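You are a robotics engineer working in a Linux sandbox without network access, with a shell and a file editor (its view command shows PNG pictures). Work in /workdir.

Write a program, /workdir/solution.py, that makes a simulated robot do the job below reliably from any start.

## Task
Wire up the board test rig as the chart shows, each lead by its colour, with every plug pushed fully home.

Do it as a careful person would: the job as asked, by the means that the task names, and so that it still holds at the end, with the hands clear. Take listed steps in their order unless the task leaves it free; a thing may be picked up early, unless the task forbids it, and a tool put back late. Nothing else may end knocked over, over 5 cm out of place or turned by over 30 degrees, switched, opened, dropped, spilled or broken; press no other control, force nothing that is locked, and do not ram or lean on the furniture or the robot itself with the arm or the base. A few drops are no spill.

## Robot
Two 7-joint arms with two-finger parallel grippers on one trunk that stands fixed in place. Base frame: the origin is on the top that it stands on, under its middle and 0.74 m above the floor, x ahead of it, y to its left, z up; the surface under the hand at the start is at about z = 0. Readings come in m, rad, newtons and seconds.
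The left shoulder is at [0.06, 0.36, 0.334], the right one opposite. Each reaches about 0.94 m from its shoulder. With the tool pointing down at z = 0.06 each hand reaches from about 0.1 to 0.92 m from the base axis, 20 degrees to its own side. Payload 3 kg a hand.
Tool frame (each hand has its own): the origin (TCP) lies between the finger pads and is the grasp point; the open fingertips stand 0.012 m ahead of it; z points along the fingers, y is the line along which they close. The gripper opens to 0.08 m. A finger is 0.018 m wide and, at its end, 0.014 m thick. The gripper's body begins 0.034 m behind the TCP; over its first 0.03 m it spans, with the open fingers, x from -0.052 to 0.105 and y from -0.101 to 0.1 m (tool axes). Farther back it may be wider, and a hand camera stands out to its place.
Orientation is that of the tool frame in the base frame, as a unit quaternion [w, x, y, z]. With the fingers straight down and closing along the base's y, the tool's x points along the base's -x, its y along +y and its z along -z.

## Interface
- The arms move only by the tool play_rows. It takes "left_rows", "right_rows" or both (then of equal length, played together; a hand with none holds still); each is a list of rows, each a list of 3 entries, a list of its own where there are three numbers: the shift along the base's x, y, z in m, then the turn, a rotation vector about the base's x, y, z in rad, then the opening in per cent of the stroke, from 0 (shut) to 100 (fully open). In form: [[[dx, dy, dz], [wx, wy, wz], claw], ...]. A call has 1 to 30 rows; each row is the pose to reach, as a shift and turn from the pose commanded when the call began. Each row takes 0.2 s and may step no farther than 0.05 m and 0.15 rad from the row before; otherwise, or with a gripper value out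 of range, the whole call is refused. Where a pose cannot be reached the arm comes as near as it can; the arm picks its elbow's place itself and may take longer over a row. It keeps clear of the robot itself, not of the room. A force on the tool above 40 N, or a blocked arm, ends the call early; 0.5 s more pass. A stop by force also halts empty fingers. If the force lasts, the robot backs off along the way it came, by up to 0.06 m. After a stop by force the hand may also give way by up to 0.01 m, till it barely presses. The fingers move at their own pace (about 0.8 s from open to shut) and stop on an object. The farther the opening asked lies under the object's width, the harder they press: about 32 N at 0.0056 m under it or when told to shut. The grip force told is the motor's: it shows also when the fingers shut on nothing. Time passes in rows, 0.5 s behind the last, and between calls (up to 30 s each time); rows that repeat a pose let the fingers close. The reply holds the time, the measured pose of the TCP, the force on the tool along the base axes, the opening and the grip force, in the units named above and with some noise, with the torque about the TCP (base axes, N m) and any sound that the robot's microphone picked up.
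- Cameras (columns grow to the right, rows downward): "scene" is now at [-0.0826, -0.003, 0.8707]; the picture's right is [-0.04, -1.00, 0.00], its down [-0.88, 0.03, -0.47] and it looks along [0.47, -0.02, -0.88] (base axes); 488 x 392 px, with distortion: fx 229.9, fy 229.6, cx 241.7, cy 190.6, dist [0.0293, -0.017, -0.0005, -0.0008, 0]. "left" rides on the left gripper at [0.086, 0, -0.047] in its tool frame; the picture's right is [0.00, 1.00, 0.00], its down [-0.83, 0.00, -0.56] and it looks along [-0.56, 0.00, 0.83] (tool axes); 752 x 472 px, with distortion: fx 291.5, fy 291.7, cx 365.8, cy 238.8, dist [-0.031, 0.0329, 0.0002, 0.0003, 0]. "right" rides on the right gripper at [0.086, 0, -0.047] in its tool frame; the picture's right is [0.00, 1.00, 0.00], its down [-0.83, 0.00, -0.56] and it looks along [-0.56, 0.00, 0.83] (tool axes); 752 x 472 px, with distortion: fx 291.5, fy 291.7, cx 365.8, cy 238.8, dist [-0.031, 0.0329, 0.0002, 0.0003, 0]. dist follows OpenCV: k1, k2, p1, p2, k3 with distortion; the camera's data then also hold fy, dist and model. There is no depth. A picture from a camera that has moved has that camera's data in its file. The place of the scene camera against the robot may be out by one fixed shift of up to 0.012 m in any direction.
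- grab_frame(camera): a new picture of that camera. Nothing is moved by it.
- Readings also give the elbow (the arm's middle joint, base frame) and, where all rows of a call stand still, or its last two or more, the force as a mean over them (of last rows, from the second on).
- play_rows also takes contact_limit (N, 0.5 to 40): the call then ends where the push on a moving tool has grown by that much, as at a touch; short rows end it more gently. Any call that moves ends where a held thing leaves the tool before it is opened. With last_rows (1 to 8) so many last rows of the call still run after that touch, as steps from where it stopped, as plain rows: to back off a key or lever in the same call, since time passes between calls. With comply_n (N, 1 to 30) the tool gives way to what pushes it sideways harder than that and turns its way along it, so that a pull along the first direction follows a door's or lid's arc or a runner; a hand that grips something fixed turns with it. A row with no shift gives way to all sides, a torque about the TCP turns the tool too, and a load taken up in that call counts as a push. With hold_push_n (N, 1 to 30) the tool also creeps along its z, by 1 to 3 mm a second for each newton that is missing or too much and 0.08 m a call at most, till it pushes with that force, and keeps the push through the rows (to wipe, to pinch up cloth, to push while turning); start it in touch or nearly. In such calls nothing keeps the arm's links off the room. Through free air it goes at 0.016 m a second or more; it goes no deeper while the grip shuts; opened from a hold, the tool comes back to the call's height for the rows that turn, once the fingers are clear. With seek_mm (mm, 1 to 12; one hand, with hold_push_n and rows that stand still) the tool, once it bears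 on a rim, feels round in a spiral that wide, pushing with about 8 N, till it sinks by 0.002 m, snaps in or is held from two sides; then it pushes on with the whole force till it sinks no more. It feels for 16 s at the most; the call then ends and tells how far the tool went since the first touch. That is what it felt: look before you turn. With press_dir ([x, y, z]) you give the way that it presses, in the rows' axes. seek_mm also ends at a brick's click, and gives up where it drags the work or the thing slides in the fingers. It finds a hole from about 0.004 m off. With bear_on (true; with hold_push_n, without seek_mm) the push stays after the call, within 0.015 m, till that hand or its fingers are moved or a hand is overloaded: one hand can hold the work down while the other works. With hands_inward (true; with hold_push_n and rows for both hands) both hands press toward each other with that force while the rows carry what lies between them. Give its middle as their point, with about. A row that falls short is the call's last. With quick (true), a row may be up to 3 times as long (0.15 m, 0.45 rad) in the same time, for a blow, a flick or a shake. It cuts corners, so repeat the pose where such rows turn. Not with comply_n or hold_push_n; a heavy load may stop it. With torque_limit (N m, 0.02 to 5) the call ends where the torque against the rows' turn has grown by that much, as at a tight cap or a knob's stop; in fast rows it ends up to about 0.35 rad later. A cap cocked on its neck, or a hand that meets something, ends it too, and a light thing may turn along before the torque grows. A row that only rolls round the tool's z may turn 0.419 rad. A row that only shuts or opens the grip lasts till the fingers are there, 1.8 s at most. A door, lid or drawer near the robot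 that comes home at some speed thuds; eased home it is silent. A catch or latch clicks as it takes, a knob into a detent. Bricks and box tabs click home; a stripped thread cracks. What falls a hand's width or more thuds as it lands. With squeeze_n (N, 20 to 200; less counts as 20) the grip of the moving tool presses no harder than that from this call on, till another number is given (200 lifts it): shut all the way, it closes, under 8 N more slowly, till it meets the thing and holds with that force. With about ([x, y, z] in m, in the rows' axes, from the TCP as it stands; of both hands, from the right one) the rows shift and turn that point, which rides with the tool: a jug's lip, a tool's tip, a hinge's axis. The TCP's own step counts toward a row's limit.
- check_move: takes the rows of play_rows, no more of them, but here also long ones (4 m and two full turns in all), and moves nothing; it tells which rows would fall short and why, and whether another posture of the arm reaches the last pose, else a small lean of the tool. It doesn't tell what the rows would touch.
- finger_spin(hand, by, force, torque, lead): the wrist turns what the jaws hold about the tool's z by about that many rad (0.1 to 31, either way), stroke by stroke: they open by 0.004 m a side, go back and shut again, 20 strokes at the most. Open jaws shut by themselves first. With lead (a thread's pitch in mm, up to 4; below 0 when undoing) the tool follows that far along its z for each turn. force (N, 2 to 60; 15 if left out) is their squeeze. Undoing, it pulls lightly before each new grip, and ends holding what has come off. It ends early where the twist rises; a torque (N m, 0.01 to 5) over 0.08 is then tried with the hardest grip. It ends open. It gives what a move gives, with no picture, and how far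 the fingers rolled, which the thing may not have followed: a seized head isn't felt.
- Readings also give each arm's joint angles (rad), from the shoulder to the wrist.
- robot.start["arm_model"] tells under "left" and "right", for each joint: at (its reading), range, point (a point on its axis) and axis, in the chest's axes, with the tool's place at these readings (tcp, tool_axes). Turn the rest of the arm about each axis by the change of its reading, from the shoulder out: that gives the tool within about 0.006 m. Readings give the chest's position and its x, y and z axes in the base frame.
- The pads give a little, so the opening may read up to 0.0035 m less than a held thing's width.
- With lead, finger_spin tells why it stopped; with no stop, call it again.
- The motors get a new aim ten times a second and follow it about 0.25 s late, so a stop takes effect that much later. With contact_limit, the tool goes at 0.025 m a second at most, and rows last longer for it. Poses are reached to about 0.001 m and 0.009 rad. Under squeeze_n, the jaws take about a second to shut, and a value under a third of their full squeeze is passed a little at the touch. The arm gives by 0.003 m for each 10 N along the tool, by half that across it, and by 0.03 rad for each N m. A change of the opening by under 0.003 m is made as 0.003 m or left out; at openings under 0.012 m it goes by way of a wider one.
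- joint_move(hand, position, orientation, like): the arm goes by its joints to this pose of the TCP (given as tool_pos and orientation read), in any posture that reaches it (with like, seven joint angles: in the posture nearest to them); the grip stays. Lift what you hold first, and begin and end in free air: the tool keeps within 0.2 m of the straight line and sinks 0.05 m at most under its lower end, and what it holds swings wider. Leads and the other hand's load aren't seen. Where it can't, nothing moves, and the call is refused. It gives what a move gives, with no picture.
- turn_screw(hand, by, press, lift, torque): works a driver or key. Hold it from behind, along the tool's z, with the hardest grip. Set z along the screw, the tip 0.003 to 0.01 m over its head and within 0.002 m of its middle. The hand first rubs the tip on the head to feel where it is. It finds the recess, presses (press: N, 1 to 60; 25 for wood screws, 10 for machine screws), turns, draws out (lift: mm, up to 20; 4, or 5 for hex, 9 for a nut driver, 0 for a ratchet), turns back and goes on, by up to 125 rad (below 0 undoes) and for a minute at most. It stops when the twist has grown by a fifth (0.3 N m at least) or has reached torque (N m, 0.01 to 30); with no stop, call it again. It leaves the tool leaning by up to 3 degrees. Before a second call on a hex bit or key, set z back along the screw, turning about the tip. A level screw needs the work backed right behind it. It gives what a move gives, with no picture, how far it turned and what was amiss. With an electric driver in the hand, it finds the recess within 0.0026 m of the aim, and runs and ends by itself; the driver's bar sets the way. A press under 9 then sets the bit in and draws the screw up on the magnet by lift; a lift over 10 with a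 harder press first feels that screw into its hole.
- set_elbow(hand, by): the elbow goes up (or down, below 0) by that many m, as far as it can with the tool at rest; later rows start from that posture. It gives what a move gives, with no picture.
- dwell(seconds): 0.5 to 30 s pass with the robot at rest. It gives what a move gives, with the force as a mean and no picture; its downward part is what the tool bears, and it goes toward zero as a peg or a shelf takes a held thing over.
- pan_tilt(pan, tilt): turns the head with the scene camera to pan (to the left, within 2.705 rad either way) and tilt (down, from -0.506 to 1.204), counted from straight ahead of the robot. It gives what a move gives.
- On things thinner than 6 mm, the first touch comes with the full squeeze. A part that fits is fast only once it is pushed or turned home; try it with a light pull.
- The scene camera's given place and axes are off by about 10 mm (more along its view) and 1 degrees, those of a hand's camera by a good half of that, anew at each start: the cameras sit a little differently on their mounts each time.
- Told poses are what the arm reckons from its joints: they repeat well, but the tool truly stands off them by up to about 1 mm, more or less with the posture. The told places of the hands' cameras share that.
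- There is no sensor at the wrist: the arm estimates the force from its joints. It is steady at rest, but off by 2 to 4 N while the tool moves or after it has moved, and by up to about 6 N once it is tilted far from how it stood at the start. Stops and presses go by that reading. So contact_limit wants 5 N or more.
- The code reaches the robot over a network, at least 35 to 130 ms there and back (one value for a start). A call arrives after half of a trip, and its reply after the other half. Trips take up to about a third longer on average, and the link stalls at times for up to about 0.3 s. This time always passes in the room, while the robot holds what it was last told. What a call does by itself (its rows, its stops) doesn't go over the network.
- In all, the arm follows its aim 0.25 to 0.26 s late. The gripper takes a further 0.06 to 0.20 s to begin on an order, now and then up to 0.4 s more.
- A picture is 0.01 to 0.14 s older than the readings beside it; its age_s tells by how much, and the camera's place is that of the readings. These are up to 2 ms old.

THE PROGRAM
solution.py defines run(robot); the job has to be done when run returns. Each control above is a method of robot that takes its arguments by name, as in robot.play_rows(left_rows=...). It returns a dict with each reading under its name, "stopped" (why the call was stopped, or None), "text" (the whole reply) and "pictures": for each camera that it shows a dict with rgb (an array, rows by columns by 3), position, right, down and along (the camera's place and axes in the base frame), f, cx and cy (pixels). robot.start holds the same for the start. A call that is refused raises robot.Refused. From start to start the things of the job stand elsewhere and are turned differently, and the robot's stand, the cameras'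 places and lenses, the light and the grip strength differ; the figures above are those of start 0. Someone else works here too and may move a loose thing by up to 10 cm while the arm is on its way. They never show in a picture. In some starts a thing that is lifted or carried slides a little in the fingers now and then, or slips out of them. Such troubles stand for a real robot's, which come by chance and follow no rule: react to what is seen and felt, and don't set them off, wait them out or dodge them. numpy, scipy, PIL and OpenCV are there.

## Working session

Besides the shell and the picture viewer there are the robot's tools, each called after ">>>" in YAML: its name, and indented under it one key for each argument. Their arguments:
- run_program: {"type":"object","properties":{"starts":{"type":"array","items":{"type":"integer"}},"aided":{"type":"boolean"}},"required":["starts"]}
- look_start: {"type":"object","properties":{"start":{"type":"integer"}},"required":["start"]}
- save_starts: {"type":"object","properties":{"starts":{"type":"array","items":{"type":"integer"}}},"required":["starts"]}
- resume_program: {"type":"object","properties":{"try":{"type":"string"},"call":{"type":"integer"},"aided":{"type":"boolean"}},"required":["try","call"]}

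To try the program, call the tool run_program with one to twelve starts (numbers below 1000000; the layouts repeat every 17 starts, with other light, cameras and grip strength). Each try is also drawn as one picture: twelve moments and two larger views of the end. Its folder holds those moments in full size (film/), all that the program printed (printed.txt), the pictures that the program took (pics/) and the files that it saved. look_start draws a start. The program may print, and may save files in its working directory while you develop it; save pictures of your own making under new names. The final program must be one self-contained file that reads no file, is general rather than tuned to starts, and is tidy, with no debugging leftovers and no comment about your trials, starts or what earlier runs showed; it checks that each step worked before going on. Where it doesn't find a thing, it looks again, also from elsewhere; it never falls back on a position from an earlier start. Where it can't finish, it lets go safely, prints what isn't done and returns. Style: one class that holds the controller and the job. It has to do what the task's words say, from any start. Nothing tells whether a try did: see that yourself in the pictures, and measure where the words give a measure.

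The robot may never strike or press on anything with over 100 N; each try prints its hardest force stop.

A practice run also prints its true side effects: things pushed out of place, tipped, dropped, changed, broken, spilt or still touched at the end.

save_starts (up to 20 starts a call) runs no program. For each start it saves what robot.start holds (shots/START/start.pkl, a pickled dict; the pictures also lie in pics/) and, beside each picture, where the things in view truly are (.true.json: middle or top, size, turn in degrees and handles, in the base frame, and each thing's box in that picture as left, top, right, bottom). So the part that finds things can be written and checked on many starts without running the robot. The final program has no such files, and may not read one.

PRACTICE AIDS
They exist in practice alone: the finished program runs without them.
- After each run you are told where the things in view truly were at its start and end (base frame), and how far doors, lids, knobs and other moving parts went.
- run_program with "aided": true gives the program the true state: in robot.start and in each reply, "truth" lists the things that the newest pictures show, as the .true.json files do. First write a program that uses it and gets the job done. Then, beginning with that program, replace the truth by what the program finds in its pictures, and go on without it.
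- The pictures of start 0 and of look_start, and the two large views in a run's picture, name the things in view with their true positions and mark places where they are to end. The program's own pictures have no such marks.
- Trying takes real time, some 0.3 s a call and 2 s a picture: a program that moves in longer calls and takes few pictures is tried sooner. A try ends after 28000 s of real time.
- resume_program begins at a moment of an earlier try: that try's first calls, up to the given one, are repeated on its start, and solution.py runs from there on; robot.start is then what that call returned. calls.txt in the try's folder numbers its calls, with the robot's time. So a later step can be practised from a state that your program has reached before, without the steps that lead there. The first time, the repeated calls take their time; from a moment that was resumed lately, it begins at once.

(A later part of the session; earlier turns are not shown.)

>>> run_program:
  starts: [35,20,63,31]
  aided: true

```text
start 35: the program ran to its end; ended at 1083 s after 555 calls; force stops 0; side effects: none; picture: runs/022_start35/film.png
truly, at the start (base frame, m): black rig lead middle [0.225, 0.242, 0.003]; black test plug middle [0.332, 0.295, 0.006], turned -74.0 degrees; black test plug middle [0.344, 0.255, 0.006], turned -74.0 degrees; red rig lead middle [0.21, 0.069, 0.003]; red test plug middle [0.326, 0.1, 0.006], turned -85.0 degrees; red test plug middle [0.33, 0.058, 0.006], turned -85.0 degrees; green rig lead middle [0.316, 0.014, 0.003]; green test plug middle [0.421, 0.07, 0.006], turned -72.0 degrees; green test plug middle [0.434, 0.03, 0.006], turned -72.0 degrees; yellow rig lead middle [0.317, -0.115, 0.005]; yellow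 test plug middle [0.41, -0.041, 0.006], turned -65.0 degrees; yellow test plug middle [0.432, -0.075, 0.006], turned -61.0 degrees; white rig lead middle [0.319, -0.128, 0.003]; white test plug middle [0.439, -0.127, 0.005], turned -105.0 degrees; white test plug middle [0.425, -0.169, 0.005], turned -91.0 degrees; blue rig lead middle [0.234, -0.248, 0.003]
truly, at the end (base frame, m): black rig lead middle [0.381, 0.128, 0.032]; black test plug middle [0.457, 0.239, 0.04], turned -89.0 degrees; black test plug middle [0.457, 0.018, 0.04], turned 175.0 degrees; red rig lead middle [0.354, 0.246, 0.021]; red test plug middle [0.458, 0.183, 0.04], turned -90.0 degrees; red test plug middle [0.458, 0.311, 0.04], turned -90.0 degrees; green rig lead middle [0.36, -0.128, 0.026]; green test plug middle [0.458, -0.054, 0.04], turned -90.0 degrees; green test plug middle [0.456, -0.185, 0.04], turned -90.0 degrees; yellow rig lead middle [0.344, 0.095, 0.021]; yellow test plug middle [0.457, 0.111, 0.04], turned -90.0 degrees; yellow test plug middle [0.458, 0.054, 0.04], turned -90.0 degrees; white rig lead middle [0.349, -0.176, 0.019]; white test plug middle [0.455, -0.09, 0.04], turned -90.0 degrees; white test plug middle [0.455, -0.257, 0.04], turned -90.0 degrees; blue rig lead middle [0.364, -0.068, 0.03]
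plugged 12 t 1083.1 calls 555

start 20: the program ran to its end; ended at 1366 s after 711 calls; force stops 6, the hardest at 47 N; side effects: none; picture: runs/022_start20/film.png
truly, at the start (base frame, m): black rig lead middle [0.291, 0.241, 0.003]; red rig lead middle [0.233, 0.141, 0.003]; green rig lead middle [0.263, 0.017, 0.003]; yellow rig lead middle [0.321, -0.014, 0.003]; yellow test plug middle [0.438, -0.043, 0.006], turned -113.0 degrees; yellow test plug middle [0.42, -0.081, 0.006], turned -111.0 degrees; white rig lead middle [0.232, -0.077, 0.002]; white test plug middle [0.344, -0.108, 0.005], turned -111.0 degrees; white test plug middle [0.328, -0.146, 0.005], turned -118.0 degrees; blue rig lead middle [0.328, -0.327, 0.003]
truly, at the end (base frame, m): black rig lead middle [0.377, 0.127, 0.029]; black test plug middle [0.458, 0.018, 0.04], turned 161.0 degrees; red rig lead middle [0.353, 0.245, 0.021]; green rig lead middle [0.353, -0.133, 0.024]; green test plug middle [0.458, -0.054, 0.04], turned -90.0 degrees; green test plug middle [0.457, -0.185, 0.04], turned -92.0 degrees; yellow rig lead middle [0.398, 0.131, 0.028]; yellow test plug middle [0.458, 0.054, 0.04], turned -90.0 degrees; white rig lead middle [0.347, -0.171, 0.019]; white test plug middle [0.455, -0.091, 0.039], turned -89.0 degrees; white test plug middle [0.454, -0.256, 0.04], turned -93.0 degrees; blue rig lead middle [0.357, -0.074, 0.029]; blue test plug middle [0.458, -0.018, 0.04], turned 15.0 degrees; blue test plug middle [0.458, -0.149, 0.04], turned -90.0 degrees
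plugged 12 t 1366.4 calls 711

start 63: the program ran to its end; ended at 1169 s after 600 calls; force stops 0; side effects: none; picture: runs/022_start63/film.png
truly, at the start (base frame, m): black rig lead middle [0.3, 0.433, 0.003]; black test plug middle [0.409, 0.382, 0.006], turned -125.0 degrees; black test plug middle [0.384, 0.347, 0.006], turned -125.0 degrees; red rig lead middle [0.317, 0.249, 0.003]; red test plug middle [0.433, 0.282, 0.006], turned -84.0 degrees; red test plug middle [0.437, 0.241, 0.006], turned -84.0 degrees; green rig lead middle [0.282, 0.104, 0.004]; green test plug middle [0.391, 0.156, 0.006], turned -76.0 degrees; green test plug middle [0.401, 0.115, 0.006], turned -76.0 degrees; yellow rig lead middle [0.308, 0.087, 0.004]; yellow test plug middle [0.421, 0.045, 0.006], turned -120.0 degrees; yellow test plug middle [0.399, 0.009, 0.006], turned -118.0 degrees; white rig lead middle [0.274, -0.064, 0.003]; white test plug middle [0.389, -0.031, 0.005], turned -90.0 degrees; white test plug middle [0.388, -0.081, 0.005], turned -81.0 degrees; blue rig lead middle [0.301, -0.081, 0.004]
truly, at the end (base frame, m): black rig lead middle [0.385, 0.228, 0.027]; black test plug middle [0.457, 0.339, 0.04], turned -89.0 degrees; black test plug middle [0.457, 0.118, 0.04], turned 74.0 degrees; red rig lead middle [0.354, 0.346, 0.021]; red test plug middle [0.457, 0.283, 0.04], turned -90.0 degrees; red test plug middle [0.458, 0.411, 0.04], turned -90.0 degrees; green rig lead middle [0.361, -0.034, 0.02]; green test plug middle [0.458, -0.085, 0.04], turned -90.0 degrees; green test plug middle [0.458, 0.046, 0.04], turned -90.0 degrees; yellow rig lead middle [0.346, 0.18, 0.022]; yellow test plug middle [0.458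, 0.154, 0.04], turned -90.0 degrees; yellow test plug middle [0.458, 0.211, 0.04], turned -90.0 degrees; white rig lead middle [0.348, -0.072, 0.019]; white test plug middle [0.455, 0.009, 0.04], turned -88.0 degrees; white test plug middle [0.455, -0.157, 0.04], turned -90.0 degrees; blue rig lead middle [0.345, 0.015, 0.019]
plugged 12 t 1169.2 calls 600

start 31: the program ran to its end; ended at 2536 s after 1402 calls; force stops 0; side effects: none; picture: runs/022_start31/film.png
truly, at the start (base frame, m): black rig lead middle [0.176, 0.088, 0.003]; black test plug middle [0.262, 0.172, 0.006], turned -57.0 degrees; black test plug middle [0.286, 0.137, 0.006], turned -56.0 degrees; red rig lead middle [0.265, 0.017, 0.004]; red test plug middle [0.37, 0.074, 0.006], turned -75.0 degrees; red test plug middle [0.385, 0.035, 0.006], turned -70.0 degrees; green rig lead middle [0.199, 0.016, 0.005]; green test plug middle [0.311, -0.027, 0.006], turned -121.0 degrees; green test plug middle [0.289, -0.062, 0.006], turned -126.0 degrees; yellow rig lead middle [0.248, -0.075, 0.003]; yellow test plug middle [0.362, -0.112, 0.006], turned -118.0 degrees; yellow test plug middle [0.343, -0.149, 0.006], turned -119.0 degrees; white rig lead middle [0.216, -0.19, 0.002]; white test plug middle [0.333, -0.203, 0.005], turned -106.0 degrees; white test plug middle [0.321, -0.243, 0.005], turned -106.0 degrees; blue rig lead middle [0.247, -0.311, 0.003]
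truly, at the end (base frame, m): black rig lead middle [0.312, 0.016, 0.025]; black test plug middle [0.407, -0.082, 0.04], turned 90.0 degrees; black test plug middle [0.407, 0.139, 0.04], turned -90.0 degrees; red rig lead middle [0.32, 0.12, 0.021]; red test plug middle [0.407, 0.211, 0.04], turned 90.0 degrees; red test plug middle [0.408, 0.083, 0.04], turned 90.0 degrees; green rig lead middle [0.297, -0.215, 0.02]; green test plug middle [0.408, -0.154, 0.04], turned -90.0 degrees; green test plug middle [0.408, -0.285, 0.04], turned -90.0 degrees; yellow rig lead middle [0.297, -0.027, 0.018]; yellow test plug middle [0.407, -0.046, 0.04], turned -90.0 degrees; yellow test plug middle [0.408, 0.011, 0.04], turned -90.0 degrees; white rig lead middle [0.288, -0.229, 0.013]; white test plug middle [0.328, -0.144, 0.006], turned -78.0 degrees; white test plug middle [0.405, -0.19, 0.04], turned -90.0 degrees; blue rig lead middle [0.306, -0.196, 0.022]
plugged 11 t 2536.4 calls 1402
```

```bash
cd /workdir; Q=1 python3 dev/ev.py 022_start31 | grep -v seek | cut -c1-260 | head -120
```

```text
== 022_start31
#65 FETCH r blue 357,-356 y-12 c2.0 >-463 @-14 s0.0  
#82 FETCH r blue 367,-318 y16 c1.9 >-413 @-24 s-0.0  
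#111 l white 333,-204 y-17 c1.9 >USB s0.0  
   #152 !! push_home ('the plug does not snap home')
   #160 > reseat (white, jig USB)
#177 l white 328,-196 y2 c1.8 >USB s0.0  
   #213 !! push_home ('the plug does not snap home')
   #221 > reseat (white, jig USB)
#238 l white 344,-198 y-3 c1.6 >USB s0.0  
   #269 !! enter ('the pin does not enter the socket')
   #277 > reseat (white, jig USB)
#294 l white 331,-203 y-13 c1.7 >USB s0.0  
   #326 !! enter ('the pin does not enter the socket')
   #334 > reseat (white, jig USB)
#347 r white 306,-231 y-42 c1.8 >USB s0.2 l225  
   #354 !! take ('something lies under the hand')
#365 FETCH l white 317,-207 y-27 c1.8 >-186 @-91 s-0.4 l1  
   PRINT The white lead has to wait: its plug cannot be brought home
#395 FETCH l red 367,74 y16 c1.9 >164 @-24 s-0.0  L329,214
#455 FETCH r green 327,18 y-8 c1.9 >-265 @-14 s0.0  L339,-308
#679 r red 366,35 y21 c2.0 >+ s-0.4 h135 
   #693 !! aim ('the lead is caught or has left the fingers')
#711 l red 336,-107 y-35 c1.9 >+ s0.0 h35 
   #729 #729 REFUSED joint_move it found no way there; not
#758 r green 337,-314 y30 c2.0 >GND s0.0  
   #765 !! take ('the arm fell short of its goal')
#769 r green 337,-314 y30 c1.9 >GND s0.0  
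   #776 !! take ('the arm fell short of its goal')
#810 FETCH r green 342,-325 y-34 c2.0 >-325 @-14 s0.0  
#857 r blue 332,-463 y-21 c1.9 >V s0.0  
   #861 !! take ('the arm fell short of its goal')
#866 r blue 332,-464 y-21 c2.0 >V s0.0  
   #870 !! take ('the arm fell short of its goal')
#971 l white 312,-188 y8 c1.9 >USB s0.0 l157 h224 
   #1010 !! push_home ('the plug does not snap home')
   #1018 > reseat (white, jig USB)
#1032 r white 360,-258 y-10 c1.9 >USB s0.0 h320 
   #1096 #1096 REFUSED joint_move it found no way there; no
   #1106 #1106 REFUSED joint_move it found no way there; no
   #1115 !! locate LookupError('no loose plug was found')
   PRINT The white lead has to wait: no loose plug was found
   #1181 #1181 REFUSED joint_move it found no way there; no
   #1191 #1191 REFUSED joint_move it found no way there; no
   #1200 !! locate LookupError('no loose plug was found')
   PRINT The white lead has to wait: no loose plug was found
   #1269 #1269 REFUSED joint_move it found no way there; no
   #1279 #1279 REFUSED joint_move it found no way there; no
   #1288 !! locate LookupError('no loose plug was found')
   PRINT The white lead has to wait: no loose plug was found
   #1354 #1354 REFUSED joint_move it found no way there; no
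   #1364 #1364 REFUSED joint_move it found no way there; no
   #1373 !! locate LookupError('no loose plug was found')
   PRINT The white lead has to wait: no loose plug was found
```

View /workdir/runs/022_start31/film.png

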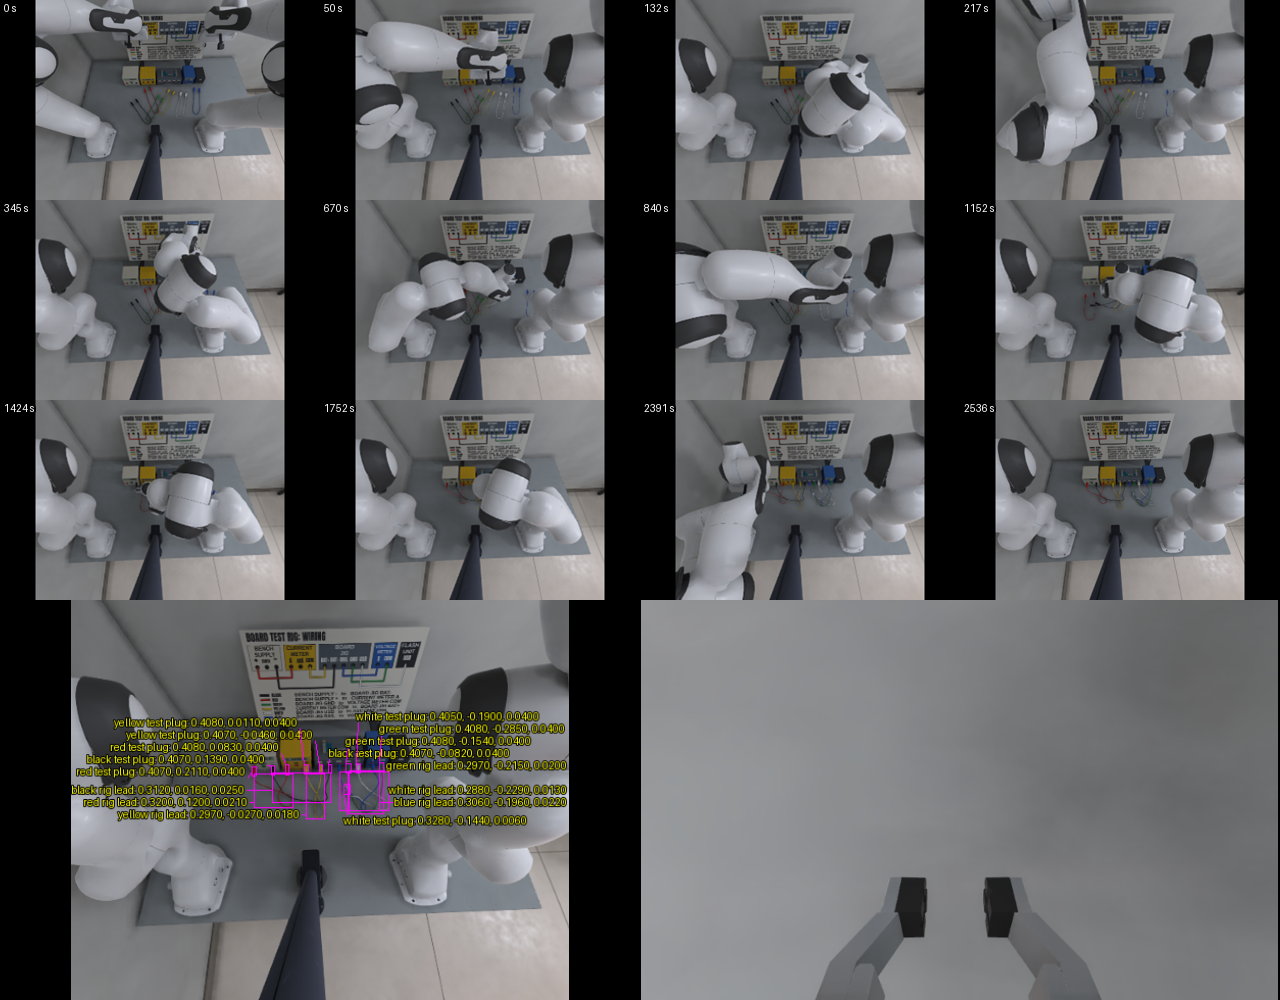

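```bash
cd /workdir; awk '/#111 /,/#161 /' runs/022_start31/notes.txt | cut -c1-230
```

```text
   #111 joint l t219  -> [420.  200.3 349.6] F [0.4 1.3 0. ] g0.0 q [ 2.4  1.  -2.2  2.5  0.8  1.4 -0.2]   
> carry_out (PLUG l <white [ 333.1 -203.9    5.6] yaw -17 c1.88> >jig USB <at [-21.   0.] yaw 0.0 tilt 0.25 b0 l0 h0> land None cost -1.3)
> take (<white [ 333.1 -203.9    5.6] yaw -17 c1.88>, <at [-21.   0.] yaw 0.0 tilt 0.25 b0 l0 h0>)
   #112 joint l t220  -> [381.1  32.4 260.6] F [-0.3  0.2  1.2] g0.0 q [ 2.6  0.9 -1.8  2.5  0.9  1.1  0. ]   
   #113 joint l t221  -> [365.4 -34.  224.3] F [ 1.1  1.6 -0.2] g0.0 q [ 2.5  0.7 -1.6  2.4  0.8  0.8  0.2]   
   #114 joint l t222  -> [357.8 -67.5 206.7] F [ 1.1  1.1 -0.8] g0.0 q [ 2.4  0.5 -1.4  2.4  0.6  0.7  0.4]   
   #115 joint l t224  -> [ 334.5 -168.4  153.5] F [ 0.9  2.2 -0.9] g0.0 q [ 1.8  0.4 -0.7  2.2  0.2  0.5  0.7]   
   #116 joint l t225  -> [ 326.4 -201.6  135.3] F [-0.4  2.  -0.4] g0.0 q [ 1.7  0.5 -0.5  2.1  0.1  0.5  0.9]   
   #117 play_ l t227 [ -0.   -0.3 -74.2] -> [ 326.4 -202.2   61. ] F [-0.3  1.1  0. ] g25.1 q    
   #118 PIC
= fit [ 346.5 -208.     5.5] e[  0.5   0.1 -16.9] -> [ 345.  -207.1    6. ] e[ -0.6  -3.1 -16.7] 58/64
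   #119 play_ l t228 [ -1.5   1.1 -26.6] -> [ 325.4 -201.5   34.3] F [-0.8  0.8 -0.3] g25.1 q    
   #120 play_ l t230 [ -0.5   0.4 -19.2] -> [ 324.4 -200.1   14.6] F [-0.8  0.2  0. ] g25.1 q    
   #121 play_ l t231 [0. 0. 0.] -> [ 324.6 -200.6   15.8] F [-0.8 -0.9  0.9] g14.8 q    
  truth [(array([ 333., -203.,    5.]), -16.0, 90), (array([ 321., -243.,    5.]), -16.0, 90)]
   #122 play_ l t235 [ 0.   0.  79.2] -> [ 324.7 -200.7   94.4] F [-0.4 -0.6  0.5] g14.8 q [ 1.6  0.6 -0.5  2.1  0.1  0.4  0.9]   
> aim (<white [ 333.1 -203.9    5.6] yaw -17 c1.88>, jig USB, [-17.7  -0.   15.7] e[ 180.   -14.4 -180. ])
   #123 play_ l t237 [19.8 -4.9  0.9] -> [ 343.9 -205.1   95.4] F [-0.8  1.  -0.8] g14.8 q [ 1.6  0.6 -0.5  2.   0.1  0.5  1. ]   
   #124 play_ l t238 [10.5 -3.   0.4] -> [ 354.8 -208.5   95.5] F [-1.1  1.7  0.1] g14.8 q [ 1.6  0.7 -0.5  1.9  0.1  0.5  1.1]   
   #125 play_ l t239 [ 22.6   0.4 -16.7] -> [ 378.  -207.7   78.6] F [-1.8  1.  -0.7] g14.8 q    
   #126 PIC
= socket_offset [-0.   0.2 -0.6]
= aim [ 419.3 -189.8   39.4] e[0.  0.  0.1]
  truth [(array([ 386., -207.,   68.]), 0.0, 90), (array([ 321., -243.,    5.]), -16.0, 90)]
> enter (_, [ 419.3 -189.8   39.4] e[0.  0.  0.1], [-17.7  -0.   15.7] e[ 180.   -14.4 -180. ])
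   #127 play_ l t240 [ 2.3 17.9 -4.4] -> [ 379.8 -190.1   75.3] F [-0.1 -0.7  0.2] g14.8 q    
   #128 play_ l t241 [  2.5   0.3 -25.1] -> [ 382.3 -189.9   49.2] F [-0.8  1.1  0.1] g14.8 q    
   #129 play_ l t242 [2.  0.1 1. ] -> [ 384.6 -190.3   50.2] F [-1.3  1.2 -0.4] g14.8 q    
   #130 play_ l t245 [10.5  0.   0. ] -> [ 390.9 -190.3   50.8] F [-9.8  2.   0.6] g14.8 q    
   #131 play_ l t246 [-3. -0. -0.] -> [ 390.9 -190.2   50.8] F [-2.9 -0.6 -1.4] g14.8 q    
   #132 play_ l t263 [0. 0. 0.] -> [ 393.3 -191.    51.6] F [-8.2  1.4 -0.2] g14.8 q    clock: 262.9
left_tool_pos: [0.3933, -0.191, 0.0516]
left_orientation: [0.112, -0.017, 0.994, 0.0]
left_force: [-6.9, -1.2, -4.7]
left_mean force: [-8.2, 1.39, -0.25]
left_ft_torque: [-0.1, 0.16, -0.14]
left_finger_gap: 0.0148
left_finger_force: 43.9
left_joint angles: [1.497, 0.744, -0.449, 1.904, 
   #133 play_ l t264 [-5. -0. -0.] -> [ 393.2 -190.9   51.8] F [ 3.8 -3.5 -6.7] g14.8 q    
   #134 play_ l t265 [-8.9  1.1  3.4] -> [ 383.1 -189.6   58.4] F [ 1.4  0.9 -0.1] g14.8 q    
   #135 play_ l t268 [10.5  0.   0. ] -> [ 388.9 -190.2   58.5] F [-9.8  3.1  1.5] g14.8 q    
   #136 play_ l t269 [-3. -0. -0.] -> [ 388.9 -190.1   58.4] F [-3.2  0.6 -0.1] g14.8 q    
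   #137 play_ l t278 [0. 0. 0.] -> [ 392.2 -189.5   57.7] F [-7.8  0.3  0.2] g14.8 q   STOP stopped in row 4 (left hand): it sank and bears again, or is held from two sides; the commanded pose is now the measured one clock: 277.9
left_tool_pos: [0.3922, -0.1895, 0.0577]
left_orientation: [0.114, 0.012, 0.993, -0.004]
left_force: [-1.2, 1.8, -0.2]
left_mean force: [-7.77, 0.31, 0.21]
left_ft_torque: [-0.06, -0.07, -0.01]
left_finger_gap: 0.0148
left_finger_force: 44.5
left_joint angles: [1.482, 0.716, -0.433, 1.9
= enter [1410.  930. -120.]
> level (_, [ 419.3 -189.8   39.4] e[0.  0.  0.1], [-17.7  -0.   15.7] e[ 180.   -14.4 -180. ], [1410.  930. -120.])
   #138 play_ l t279 [-1.4 -0.1  0. ] -> [ 391.6 -189.1   57.6] F [ 0.8  1.6 -0.1] g14.8 q    
   #139 play_ l t281 [ -4.6  -0.  -10.6] -> [ 386.2 -189.5   46.7] F [-0.7  0.7 -1.5] g14.8 q    
> push_home (_, [ 419.3 -189.8   39.4] e[0.  0.  0.1], [-17.7  -0.   15.7] e[ 180.   -14.4 -180. ], [1410.  930. -120.])
   #140 play_ l t284 [10.2 -0.1 -0.4] -> [ 388.1 -190.    46.3] F [-21.2   5.5   0.6] g14.8 q    
   #141 play_ l t285 [4.  1.4 0.2] -> [ 388.3 -190.1   46.1] F [-27.8   5.5  -1.3] g14.8 q    
   #142 play_ l t287 [ 2.   1.4 -0.3] -> [ 388.4 -190.    46.2] F [-31.1   2.7  -2.2] g14.8 q    
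   #143 play_ l t288 [-9.7  0.5 -0.6] -> [ 388.3 -189.7   46. ] F [-10.2  -5.   -3. ] g14.8 q    
   #144 play_ l t291 [ 7.3 -1.8 -4.5] -> [ 389.7 -190.1   42. ] F [-24.9   3.5   0.2] g14.8 q    
   #145 play_ l t293 [ 2.9  0.8 -3.5] -> [ 391.8 -190.1   37.3] F [-26.    4.4  -2.1] g14.8 q    
   #146 play_ l t295 [ 2.6  1.1 -4.2] -> [ 393.9 -189.8   33.7] F [-26.2   2.7   0.1] g14.8 q    
   #147 play_ l t297 [ 2.5  0.5 -3.5] -> [ 396.6 -189.7   31.3] F [-25.9  -0.    0.5] g15.0 q    
   #148 play_ l t298 [ 1.5 -0.3 -3.4] -> [ 398.5 -190.    29.2] F [-25.7   1.3   4.1] g15.0 q    
   #149 play_ l t300 [ 1.5  0.1 -2.3] -> [ 400.2 -190.2   27.6] F [-24.7   1.6   5.9] g14.8 q    
   #150 play_ l t301 [ 1.5  0.2 -1.8] -> [ 400.9 -190.    27. ] F [-26.7   3.6   9.8] g14.8 q    
   #151 play_ l t303 [-8.4  0.8  3. ] -> [ 400.6 -189.3   26.9] F [-7.  -6.2 -0.8] g14.8 q    
   #152 play_ l t304 [-2.5 -2.1 -0.2] -> [ 400.2 -189.    27.8] F [-4.3 -1.   3. ] g14.8 q    
!! push_home RuntimeError('the plug does not snap home')
!! carry_out RuntimeError('the plug does not snap home')
PRINT Trouble: the plug does not snap home
> let_go ()
   #153 play_ l t307 [-67.9  -0.1   2. ] -> [ 334.7 -187.2   28.3] F [1.3 1.5 1.5] g14.8 q    
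   #154 play_ l t311 [ 0.   0.  66.7] -> [ 333.9 -186.7   94.4] F [-1.6  0.5 -1.2] g14.8 q [ 2.   0.8 -0.8  2.1 -0.1  0.3  1.4]   
> lay_down (PLUG l <white [ 333.1 -203.9    5.6] yaw -17 c1.88> >jig USB <at [-21.   0.] yaw 0.0 tilt 0.25 b0 l0 h0> land None cost -1.3)
= laying_pose (0.456, [ 322.8 -196.9   15.1] e[180.   14.3 180. ])
   #155 play_ l t312 [-7.4 -6.8  0.4] -> [ 326.1 -194.1   94.4] F [-1.2  0.2 -0.9] g14.8 q [ 1.8  0.6 -0.6  2.1  0.   0.4  1.3]   
   #156 play_ l t313 [-3.3 -2.8  0.6] -> [ 323.4 -196.2   95.4] F [ 0.1  2.2 -1.9] g14.8 q [ 1.7  0.6 -0.5  2.   0.1  0.5  1.2]   
   #157 play_ l t314 [ -0.6  -0.7 -40.3] -> [ 322.3 -197.2   55.2] F [-0.5  2.  -0.2] g14.8 q    
   #158 play_ l t317 [  0.5   0.3 -40.1] -> [ 323.7 -198.2   23.3] F [0.1 0.6 1.6] g14.8 q   STOP stopped in row 9 (left hand): the force on the tool changed by as much as was asked; the commanded pose now lies on the row's line 
   #159 play_ l t318 [0. 0. 0.] -> [ 322.7 -197.    23. ] F [-0.3  0.9 -0.1] g23.9 q    
   #160 play_ l t328 [  0.   0. 227.] -> [ 323.2 -196.7  249.7] F [ 1.3  1.  -0.8] g23.9 q [ 1.8  0.3 -0.6  2.  -0.1  0.8  1.2]   
> reseat (white, jig USB)
   #161 joint l t329  -> [ 454.9 -190.1  150.3] F [1.9 1.2 0.7] g23.9 q [ 1.1  0.8 -0.4  1.4  0.5  1.3  0.6]   
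```

```bash
cd /workdir; for s in 35 20 63; do Q=1 python3 dev/ev.py 022_start$s | grep -v seek | cut -c1-200; done; cat dev/ev.py dev/over.py; ls runs/022_start31 runs/022_start31/pics | head -30
```

```text
== 022_start35
#112 FETCH l black 330,295 y17 c1.9 >417 @-14 s0.3  
#130 FETCH l black 350,261 y-36 c1.9 >367 @-43 s0.2 l1  
   #140 #140 REFUSED joint_move it found no way there; not
#229 FETCH l yellow 382,-72 y22 c1.9 >86 @-14 s0.0 l4  L380,136
== 022_start20
#58 FETCH l black 389,303 y22 c1.9 >417 @-14 s0.0  
#75 FETCH l black 408,272 y-19 c1.9 >367 @-14 s0.0 l5  
#167 FETCH l yellow 417,-80 y-23 c1.9 >-20 @-24 s-0.0  L388,142
#222 FETCH r blue 445,-311 y18 c2.0 >-363 @-24 s-0.0  
#240 FETCH r blue 428,-272 y9 c2.0 >-313 @-24 s-0.0  
#330 r green 386,13 y21 c1.9 >GND s0.0 l6  
   #338 !! take ('something lies under the hand')
#365 FETCH r green 400,10 y50 c1.8 >31 @-121 s-0.5  
   #378 > shed_cable (0.070, 1)
#445 FETCH r yellow 428,-74 y-0 c1.9 >-4 @-120 s-0.3  
#464 FETCH r yellow 427,-75 y-24 c1.7 >-5 @-92 s-0.7  
   PRINT The yellow lead has to wait: a plug lies where no hand can take 
# (black, None, False)
   #494 STOP stopped (right hand): the force on the tool passed its limit at 45 N (the readings are from aft
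   #494 !! locate ('stopped (right hand): the force on the tool passed its limit at 45 N (the readings are
   #495 STOP stopped (right hand): the force on the tool passed its limit at 45 N (the readings are from aft
   #495 !! locate ('stopped (right hand): the force on the tool passed its limit at 45 N (the readings are
   #496 STOP stopped (right hand): the force on the tool passed its limit at 47 N (the readings are from aft
   #496 !! locate ('stopped (right hand): the force on the tool passed its limit at 47 N (the readings are
   #497 STOP stopped (right hand): the force on the tool passed its limit at 45 N (the readings are from aft
   #497 !! locate ('stopped (right hand): the force on the tool passed its limit at 45 N (the readings are
   #498 STOP stopped (right hand): the force on the tool passed its limit at 44 N (the readings are from aft
   #498 !! locate ('stopped (right hand): the force on the tool passed its limit at 44 N (the readings are
   #499 STOP stopped (right hand): the force on the tool passed its limit at 47 N (the readings are from aft
   #499 !! locate ('stopped (right hand): the force on the tool passed its limit at 47 N (the readings are
   PRINT The black lead has to wait: its plug cannot be brought home
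#502 r blue 382,-366 y-13 c1.9 >V s0.0  
   #506 thud
   #506 !! take ('the arm fell short of its goal')
== 022_start63
#64 FETCH l black 409,386 y-36 c1.8 >507 @-14 s0.3 l3  
#81 FETCH l black 383,349 y-20 c1.6 >457 @-44 s0.0  
#165 FETCH r green 389,156 y14 c1.9 >-205 @-14 s0.0  L380,-255
   #179 #179 REFUSED joint_move it found no way there; not
#341 FETCH l blue 388,-161 y-31 c2.0 >37 @-14 s0.0  L380,87
import sys,re
for run in sys.argv[1:]:
    print('==',run); last=''; n=0; out=[]
    for l in open(f'/workdir/runs/{run}/notes.txt'):
        m=re.match(r'   #(\d+) ',l)
        if m: n=int(m.group(1))
        l=re.sub(r'\s+',' ',l.strip())
        if l.startswith('> carry_out'):
            g=re.match(r'> carry_out \((\w+) (\w) <(\w+) \[ ?(\S+) (\S+) \S+ ?\] yaw (\S+) c(\S+)> >(.*?) <at \[ ?(\S+) .*?\] yaw (\S+) tilt (\S+) (.*)> land (.*) cost (\S+)\)',l).groups()
            land='' if g[12]=='None' else 'L%.0f,%.0f'%tuple(float(x) for x in g[12].strip('[] ').split()[:2])
            out.append(f"#{n} {'' if g[0]=='PLUG' else 'FETCH '}{g[1]} {g[2]} {float(g[3]):.0f},{float(g[4]):.0f} y{g[5]} c{float(g[6]):.1f} >{g[7].split()[-1]} {'@%.0f '%float(g[8]) if g[0]!='PLUG' else ''}s{g[9]} {g[11].replace('b0 ','').replace('l0 ','').replace('h0','')} {land}")
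        elif l.startswith('!!'):
            msg=l.split(' ',2)[2]
            if msg!=last: out.append(f'   #{n} {l[:110].replace("RuntimeError","")}')
            last=msg; continue
        elif l.startswith(('> shed','> reseat','> pull_out')) or 'REFUSED' in l: out.append(f'   #{n} {l[:50]}')
        elif 'clock:' in l or ('STOP' in l and re.search('sank|felt|seek|spiral',l)): out.append(f'   #{n} seek')
        elif 'STOP' in l and 'changed by' not in l: out.append(f'   #{n} '+l[l.find('STOP'):][:100])
        elif ' pop' in l: out.append(f'   #{n} POP')
        elif l.startswith("= next_action"): out.append("#"+l[13:])
        elif l.startswith("PRINT The"): out.append('   '+l[:70])
        elif 'thud' in l: out.append(f'   #{n} thud')
        last=''
    import os
    if os.environ.get('Q'): out=[o for i,o in enumerate(out) if 'seek' not in o and (o[0]!='#' or 'FETCH' in o or ' L' in o or any(x[0]!='#' and 'seek' not in x for x in __import__('itertools').takewhile(lambda x:x[0]!='#',out[i+1:])))]
    print('\n'.join(out))
import sys; sys.path.insert(0,'/workdir/dev')
from viz import *
D=load(sys.argv[1]); lo,hi=int(sys.argv[2]),int(sys.argv[3]); step=int(sys.argv[4]) if len(sys.argv)>4 else 1
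L=[l for l in D['log'] if l['f']=='look_down' and lo<=l['n']<=hi and D['pics'][l['n']]['pic']['position'][2]>0.28][::step][:12]
ims=[]
for l in L:
    n=l['n']; v=getview(D,n); rig=D['rigs'][D['pics'][n]['cam']]
    y=within(rig,v.pose[0])[1]
    grid=plane_grid(place(rig,[0.015,y+0.27,0.01]),np.array([0,-0.00125,0]),np.array([-0.00125,0,0]),432,240)
    im=sample(v.rgb,project(v,grid),cv2.INTER_CUBIC); im=np.clip(im*(130/np.median(im)),0,255).astype(np.uint8)
    cv2.putText(im,str(n),(5,230),0,.7,(255,0,255),2); ims.append(im)
sheet(ims,3)
runs/022_start31:
calls.txt
film
film.png
log.pkl
notes.txt
pics
printed.txt
solution.py

runs/022_start31/pics:
000_left.json
000_left.png
000_right.json
000_right.png
000_scene.json
000_scene.png
012_scene.json
012_scene.png
020_left.json
020_left.png
022_left.json
022_left.png
026_left.json
026_left.png
028_left.json
028_left.png
032_left.json
032_left.png
037_left.json
```

```bash
cd /workdir; ls runs; grep -n "" runs/022_start31/notes.txt | awk '/#177 /,/#214 /' | grep -v "^[0-9]*:left_" | cut -d: -f2- | cut -c1-170 | sed -n '1,70p'
```

```text
002_start2
003_start0
004_start0
004_start12
004_start14
004_start2
005_start0
006_start0
006_start2
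007_start0
007_start2
007_start5
008_start0
008_start2
008_start5
009_start0
009_start12
009_start14
009_start2
009_start5
010_start14
011_start12
011_start3
011_start8
012_start1
012_start14
013_start14
013_start8
014_start16
014_start5
015_start1
015_start12
015_start14
015_start2
015_start3
015_start7
016_start18
016_start24
016_start29
016_start33
017_start18
017_start37
017_start41
017_start46
017_start48
018_start51
018_start58
019_start58
020_start58
021_start51
022_start20
022_start31
022_start35
022_start63
   #177 joint l t360  -> [419.9 199.9 349.9] F [ 0.9  0.7 -0.5] g23.9 q [ 2.4  1.  -2.2  2.5  0.8  1.4 -0.2]   
> carry_out (PLUG l <white [ 328.5 -196.2    5.8] yaw 2 c1.77> >jig USB <at [-21.   0.] yaw 0.0 tilt 0.25 b0 l0 h0> land None cost -1.3)
> take (<white [ 328.5 -196.2    5.8] yaw 2 c1.77>, <at [-21.   0.] yaw 0.0 tilt 0.25 b0 l0 h0>)
   #178 joint l t361  -> [379.1  34.9 261. ] F [0.1 1.3 1. ] g23.9 q [ 2.6  0.9 -1.8  2.5  0.9  1.1  0.2]   
   #179 joint l t362  -> [354.3 -64.5 206.7] F [ 0.2  0.3 -1.1] g23.9 q [ 2.5  0.6 -1.5  2.3  0.6  0.7  0.6]   
   #180 joint l t364  -> [ 321.8 -196.4  135.1] F [ 0.4  2.4 -0.1] g23.9 q [ 2.   0.6 -0.8  2.   0.4  0.6  1. ]   
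   #181 play_ l t366 [ -0.3  -0.1 -74. ] -> [ 321.7 -196.    61.4] F [-0.7  0.4  0.1] g23.9 q    
   #182 PIC
= fit [ 342.5 -195.7    5.9] e[-1.3 -0.4  2.3] -> [ 342.1 -197.3   10.7] e[-0.5  0.3 -0.8] 33/64
   #183 play_ l t367 [ -0.6  -1.  -27. ] -> [ 321.1 -198.2   34.5] F [0.9 1.4 0. ] g23.9 q    
   #184 play_ l t369 [  0.    1.2 -19.4] -> [ 320.9 -196.1   14.9] F [1.1 0.7 0. ] g23.9 q    
   #185 play_ l t370 [0. 0. 0.] -> [ 320.9 -196.1   15. ] F [1.  0.9 0. ] g15.6 q    
  truth [(array([ 329., -196.,   12.]), -11.0, 113), (array([ 322., -244.,    5.]), -24.0, 90)]
   #186 play_ l t374 [ 0.  0. 80.] -> [ 320.6 -196.    94.5] F [-1.4  0.8 -0.3] g15.6 q [ 1.9  0.7 -0.7  2.   0.4  0.5  1. ]   
> aim (<white [ 328.5 -196.2    5.8] yaw 2 c1.77>, jig USB, [-17.9  -0.1  14.9] e[ 179.8  -14.4 -179.9])
   #187 play_ l t376 [22.5 -8.1  0.3] -> [ 343.5 -204.5   95.4] F [-1.   1.7 -0.7] g15.6 q [ 1.8  0.7 -0.7  2.   0.4  0.6  0.9]   
   #188 play_ l t376 [10.9 -3.6 -0.4] -> [ 354.3 -207.5   94.7] F [-0.5  1.2 -0.8] g15.6 q [ 1.8  0.7 -0.7  1.9  0.4  0.6  0.9]   
   #189 play_ l t378 [ 23.1  -0.6 -16.7] -> [ 377.3 -208.4   77.9] F [-0.4  2.3 -0.7] g15.6 q    
   #190 PIC
= socket_offset [-0.   0.2 -0.5]
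= aim [ 419.3 -189.8   39.5] e[0.  0.  0.1]
  truth [(array([ 385., -208.,   75.]), -11.0, 113), (array([ 322., -244.,    5.]), -24.0, 90)]
> enter (_, [ 419.3 -189.8   39.5] e[0.  0.  0.1], [-17.9  -0.1  14.9] e[ 179.8  -14.4 -179.9])
   #191 play_ l t379 [ 3.  18.6 -4.4] -> [ 380.2 -190.2   73.5] F [-1.   1.4  0.8] g15.6 q    
   #192 play_ l t380 [  2.1   0.4 -24. ] -> [ 382.7 -189.2   48.8] F [-0.8  0.4 -0.2] g15.6 q    
   #193 play_ l t381 [ 1.6 -0.6  0.7] -> [ 383.8 -190.3   50. ] F [-0.9  1.3 -0.6] g15.6 q    
   #194 play_ l t384 [10.5  0.   0. ] -> [ 389.  -190.7   49.9] F [-1.6  0.5 -0.2] g15.6 q   STOP stopped in row 10 (left hand): the force on the tool changed by as much 
   #195 play_ l t385 [-3. -0. -0.] -> [ 385.9 -190.4   49.9] F [ 0.   1.3 -0.2] g15.6 q    
   #196 play_ l t402 [0. 0. 0.] -> [ 392.3 -192.5   49.1] F [-8.2  1.5 -0. ] g15.8 q    clock: 401.8
   #197 play_ l t403 [-5. -0. -0.] -> [ 390.8 -190.2   47.9] F [-0.9  1.7  0.3] g15.8 q    
   #198 play_ l t404 [-6.5  0.4  6.6] -> [ 384.3 -190.2   54.5] F [0.4 2.3 0. ] g15.6 q    
   #199 play_ l t407 [10.5  0.   0. ] -> [ 392.7 -190.8   54.4] F [-4.2  2.4  0.6] g15.8 q    
= enter [ 370. 2320.   40.]
> level (_, [ 419.3 -189.8   39.5] e[0.  0.  0.1], [-17.9  -0.1  14.9] e[ 179.8  -14.4 -179.9], [ 370. 2320.   40.])
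   #200 play_ l t408 [-0.7  0.   0.1] -> [ 392.7 -190.9   54.4] F [-4.   1.9  0.3] g15.8 q    
   #201 play_ l t410 [ -3.5  -0.  -10. ] -> [ 390.3 -190.6   44.6] F [-0.5  1.3 -0.7] g15.8 q    
> push_home (_, [ 419.3 -189.8   39.5] e[0.  0.  0.1], [-17.9  -0.1  14.9] e[ 179.8  -14.4 -179.9], [ 370. 2320.   40.])
   #202 play_ l t412 [ 7.4 -0.3 -0.2] -> [ 397.7 -190.7   44.7] F [-2.   2.  -0.6] g15.8 q    
   #203 play_ l t414 [ 1.5 -0.1 -0.2] -> [ 397.7 -190.9   44.6] F [-6.4  3.3 -0.3] g15.8 q    
   #204 play_ l t415 [ 1.5  0.3 -0.1] -> [ 397.7 -190.9   44.6] F [-8.2  2.3 -0.5] g15.8 q    
   #205 play_ l t416 [ 1.5  0.  -0.2] -> [ 398.2 -191.    44.2] F [-11.2   3.6  -0.5] g15.8 q    
   #206 play_ l t418 [ 1.5  0.4 -0.2] -> [ 398.4 -191.    43.9] F [-12.2   2.1  -0.8] g15.6 q    
   #207 play_ l t419 [ 1.5 -0.1 -0.2] -> [ 398.6 -191.1   43.7] F [-16.7   3.6  -0.6] g15.6 q    
   #208 play_ l t420 [ 1.5  0.4 -0.2] -> [ 399.3 -191.3   43.1] F [-17.6   3.6  -1.2] g15.8 q    
   #209 play_ l t422 [-5.4  0.4 -0.4] -> [ 399.5 -190.2   43.5] F [-5.6  0.9 -0.7] g15.8 q    
   #210 play_ l t424 [ 1.5 -0.4 -3.8] -> [ 399.4 -191.1   40.4] F [-7.3  2.3  1.3] g15.8 q    
   #211 play_ l t425 [ 1.5  0.  -3.2] -> [ 399.4 -191.5   37.9] F [-12.5   2.2   2.4] g15.8 q    
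   #212 play_ l t427 [ 1.5 -0.  -2.9] -> [ 401.1 -191.6   34.5] F [-13.6   2.1   2.6] g16.1 q    
   #213 play_ l t428 [-4.2 -0.1  0.8] -> [ 401.  -190.    34.1] F [-4.1  0.3 -1.4] g16.1 q    
!! push_home RuntimeError('the plug does not snap home')
!! carry_out RuntimeError('the plug does not snap home')
PRINT Trouble: the plug does not snap home
> let_go ()
   #214 play_ l t432 [-68.7  -0.1   2. ] -> [ 333.5 -189.4   36. ] F [ 0.2  1.2 -0.5] g16.1 q    
```

```bash
cd /workdir; cat dev/t54.py; sed -n 1,12p runs/022_start31/calls.txt | cut -c1-300; sed -n 130,138p runs/022_start31/calls.txt | cut -c1-400
```

```text
import re,glob,numpy as np,sys
def nums(s): return [float(x) for x in re.findall(r'-?\d+\.?\d*',s)]
for d in sorted(glob.glob('/workdir/runs/'+sys.argv[1])):
    T=open(d+'/notes.txt').read()
    for blk in T.split('> carry_out')[1:]:
        if '> enter' not in blk: continue
        usb='white' in blk[:40]
        m=re.search(r'-> (\[.*?\]) F.*\n   #\d+ PIC\n(?:= socket.*\n)?= aim (\[.*?\]).*\n(?:  truth (.*)\n)?> enter \(_, .*?, (\[.*?\]) e(\[.*?\])',blk)
        if not m: continue
        tool,sock=[np.array(nums(m.group(k))) for k in (1,2)]
        ts=[nums(x) for x in (m.group(3) or '').split('array')[1:]]; ts=[t for t in ts if t[2]>55 and abs(t[1]-tool[1])<6]
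        b=blk[blk.find('> enter'):]; b=re.split(r'> (?:next_step|let_go|inspect|locate)',b)[0]
        calls=re.findall(r'#(\d+) play_ \w t\d+ (\[.*?\]) -> (\[.*?\]) F (\[.*?\]) g(\S+) q(.*)',b)
        st=np.array(nums(calls[2][2])); f0=nums(calls[2][3])[0]; s=''
        if ts:
            c=np.array(ts[0][:3]); yaw=np.radians(ts[0][3]); pit=np.radians(ts[0][4]-90)
            tip=c+(23.5 if usb else 26)*np.array([np.cos(pit)*np.cos(yaw),np.cos(pit)*np.sin(yaw),np.sin(pit)]); off=(tip+st-tool-sock)
            s=f"p{ts[0][4]-90:+.0f} off {off[0]+5:+.1f} {off[1]:+.1f} {off[2]:+.1f}"
        seq=[]
        for c in calls[3:]:
            seq.append(f"{nums(c[2])[0]-st[0]-5:.1f}/{f0-nums(c[3])[0]:.0f}{'S' if 'sank' in c[5] or 'felt' in c[5] else '!' if 'STOP' in c[5] else ''}")
            if 'snap' in c[5]: seq.append('snap'); break
        print(d[-7:],'#'+calls[3][0],'U' if usb else 'B','g'+calls[3][4],s,' '.join(seq[:12]),'FAIL' if '!!' in b else '')
1 3.4 s play_rows
2 5.3 s joint_move
3 9.0 s joint_move
4 11.2 s joint_move
5 14.3 s play_rows
6 15.9 s joint_move
7 20.6 s joint_move
8 22.1 s joint_move
9 22.2 s grab_frame
10 23.0 s joint_move
11 26.1 s joint_move
12 27.1 s joint_move
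130 245.0 s play_rows
131 245.9 s play_rows
132 262.9 s play_rows
133 263.7 s play_rows
134 264.9 s play_rows
135 267.6 s play_rows
136 268.6 s play_rows
137 277.9 s play_rows
138 278.8 s play_rows
```

```bash
cd /workdir; python3 dev/t54.py '0[12][0-9]*' | grep " U " | cut -c1-170 | tail -62
```

```text
start16 #121 U g15.0 p+1 off +1.8 -0.6 +0.4 -0.3/1! -3.2/-1 4.2/8S 4.1/1 4.1/13 8.5/19 snap 
_start5 #74 U g14.9 p+9 off +0.4 -0.5 +4.5 -1.2/0! -4.2/-1 3.3/8S 3.3/-2 4.4/14 8.5/20 snap 
_start1 #202 U g14.8 p+0 off +0.5 +0.3 +1.2 1.3/11 1.2/4 5.7/8 5.6/5 6.1/19 10.9/17 snap 
_start1 #229 U g14.8 p+0 off +4.2 +0.1 +0.5 -3.2/-1! -6.4/-3 -0.4/6S -1.2/-12 -9.0/-3 -5.5/-2! -7.9/-5 0.1/5S 0.0/-14 -9.5/-5 -5.1/-1! -8.1/-3 FAIL
_start1 #285 U g15.2 p+0 off -0.4 -1.1 +0.2 1.5/8 1.5/3 3.9/8S 4.0/14 8.6/19 snap 
_start1 #917 U g15.2 p+0 off -0.0 -0.3 -0.9 1.6/11! -2.0/1 3.9/9S 3.9/2 4.1/16 8.3/23 snap FAIL
_start1 #1031 U g16.0 p+0 off -0.7 +0.4 +2.2 0.0/1! -2.7/-0 1.9/7 -0.6/-2 -5.8/-2 FAIL
start12 #236 U g15.2 p+0 off -0.9 -0.6 -0.1 3.4/8 6.2/19 10.9/17 snap 
start12 #264 U g14.8 p+0 off +0.5 -0.6 +0.7 1.9/10 1.9/4 4.2/9S 4.2/0 4.3/14 8.5/20 snap 
start12 #918 U g15.2 p+0 off -2.3 -0.1 +0.1 3.3/5 6.4/16 9.4/17 11.6/13 snap 
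start14 #266 U g14.8 p+5 off +1.0 +0.0 +1.8 2.7/6 8.1/10 snap 
start14 #304 U g14.4 p+0 off -1.3 -0.8 +1.6 2.5/6 2.5/0 9.5/8S snap 
_start2 #257 U g14.9 p+0 off -2.1 -0.7 -0.8 3.5/5 3.5/-1 6.2/7S 6.3/13 10.2/12 snap 
_start2 #297 U g14.9 p+0 off -0.2 -0.2 -0.2 1.9/10 1.9/3 3.9/8S 3.9/0 4.0/16 8.5/19 snap 
_start3 #181 U g14.4 p+0 off +0.1 -0.1 +0.4 3.7/7 8.9/9 snap 
_start3 #207 U g14.8 p+4 off +0.9 +0.0 +1.7 2.5/7 2.5/0 9.2/8S snap 
_start3 #722 U g14.8 p+0 off +0.7 -0.3 +0.1 3.4/9 7.6/12 snap 
start24 #282 U g14.6 p+0 off -0.4 -2.6 +0.8 2.1/11 1.8/2 4.6/7! 10.0/-0 10.9/-1 12.7/-1 14.2/-1 14.1/-1 FAIL
start24 #318 U g15.0 p+0 off +1.2 +0.7 +0.3 3.5/12! 6.5/14 8.6/17 snap 
start24 #349 U g15.0 p+0 off -3.0 +0.0 -0.2 3.8/3 6.5/13 10.7/11 snap 
start29 #228 U g15.0 p+0 off -0.9 -0.2 -0.6 2.5/6 8.2/13 snap 
start29 #252 U g15.0 p+0 off -1.5 -0.4 -0.4 2.0/9 2.0/2 4.1/8S 7.4/11 snap 
start33 #225 U g14.7 p+0 off -2.9 +0.7 -0.6 3.7/4 6.1/14 9.3/12 9.6/14 11.5/15 snap 
start33 #257 U g15.0 p-1 off -0.6 +0.0 -1.2 4.1/7 8.7/10 10.4/10 snap 
start18 #66 U g15.0 p+0 off +0.1 +0.3 -0.4 2.6/-2! 5.9/13 8.5/16 snap 
start18 #92 U g15.0 p+0 off -1.4 +0.2 -0.1 3.9/9 9.5/14 snap 
start41 #69 U g15.0 p+0 off -1.6 -0.2 +0.2 4.1/6 9.7/10 snap 
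start41 #91 U g15.0 p+0 off +1.2 -0.5 +0.8 1.7/9 1.7/3 3.9/9S 4.9/16 8.8/18 snap 
start46 #67 U g15.0 p+0 off +0.6 +0.3 -1.0 3.7/8 9.3/12 snap 
start46 #91 U g14.7 p+0 off +1.5 +1.2 +0.9 2.8/12! 7.2/11 snap 
start48 #208 U g15.0 p+0 off +2.8 -0.7 +0.0 1.5/1! -1.8/0 4.3/8S 4.4/16 8.7/18 snap 
start48 #245 U g15.1 p+0 off +0.3 +0.3 +0.0 3.8/6 6.4/12 10.7/10 snap 
start51 #229 U g14.7 p+0 off +2.6 -1.3 +0.7 -0.5/1! -2.4/-1 3.0/8S 3.7/17 7.3/20 snap 
start51 #255 U g15.0 p+0 off +1.3 +0.2 -0.3 1.8/8 6.8/13 snap 
start58 #389 U g14.8 p+0 off -0.3 -1.5 +0.3 3.2/8 9.6/10 snap 
start58 #418 U g15.2 p+0 off -0.4 -0.1 +0.1 3.1/5 6.4/13 10.7/11 snap 
start51 #80 U g15.0 p-11 off +1.1 -0.1 -1.4 0.8/9 0.8/2 2.0/7S -3.7/-1 -3.9/-0 -1.2/-0! -4.7/-1 1.3/7S -3.6/-2 -4.8/-2 -1.0/0! -4.5/-0 
start51 #148 U g15.0 p+0 off +0.9 -0.5 +0.3 2.8/11 2.8/1 4.4/8S 7.6/12 9.6/13 snap 
start20 #287 U g14.6 p+0 off +2.3 -0.1 -0.4 1.5/11 1.5/4 2.8/8S 2.9/19 7.2/20 snap 
start20 #318 U g14.8 p+0 off -1.3 -0.6 +0.6 4.7/5 6.9/14 10.4/14 snap 
start31 #130 U g14.8 p+0 off +1.8 +0.2 +0.2 1.3/8 1.3/2 3.7/7 3.6/-5 -6.5/-3 -0.7/8 -0.7/2 2.6/6S 2.0/-2 -3.4/-1 -1.5/20 -1.3/26 FAIL
start31 #194 U g15.6 p+23 off -1.6 -4.2 +16.8 0.2/1! -2.9/-1 3.5/7 2.0/0 -4.5/-1 3.9/3 3.9/3 1.5/-0 8.9/1 8.9/6 8.9/7 9.4/10 FAIL
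start31 #256 U g15.8 p+23 off -1.8 -5.9 +16.8 0.4/1! -2.7/-1 0.5/7 -0.7/-1 -5.9/0 0.5/9 0.5/4 0.5/8 -0.2/-1 -5.8/-0 0.5/10 0.5/3 FAIL
start31 #313 U g15.8 p+22 off +0.3 -4.9 +15.8 -1.3/1! -3.5/0 -0.9/8 -1.9/0 -5.6/-0 -1.1/0! -4.4/-1 -1.2/8 -2.5/-0 -4.8/1 -0.9/1! -3.8/-0 FAIL
start31 #997 U g14.6 p+12 off -3.4 +0.6 +7.4 4.3/2 4.4/18 4.7/28 5.9/30 6.3/30 7.6/31 7.9/34 7.8/14 8.2/23 8.9/27 9.9/26 12.0/25 FAIL
start31 #1053 U g14.8 p+0 off -0.9 +0.6 +0.1 3.8/9 10.0/13 snap 
start35 #70 U g14.9 p+0 off +0.2 +0.5 +0.1 4.1/8 9.3/12 snap 
start35 #94 U g14.9 p+0 off -0.2 -0.2 +0.8 4.3/7 9.6/12 snap 
start63 #407 U g14.9 p+0 off +0.9 +0.4 -0.1 2.3/1! -1.0/0 4.3/9S 6.6/15 8.3/19 snap 
start63 #434 U g14.9 p+0 off -0.8 +0.4 +0.2 3.5/6 6.5/14 10.5/15 snap 
```

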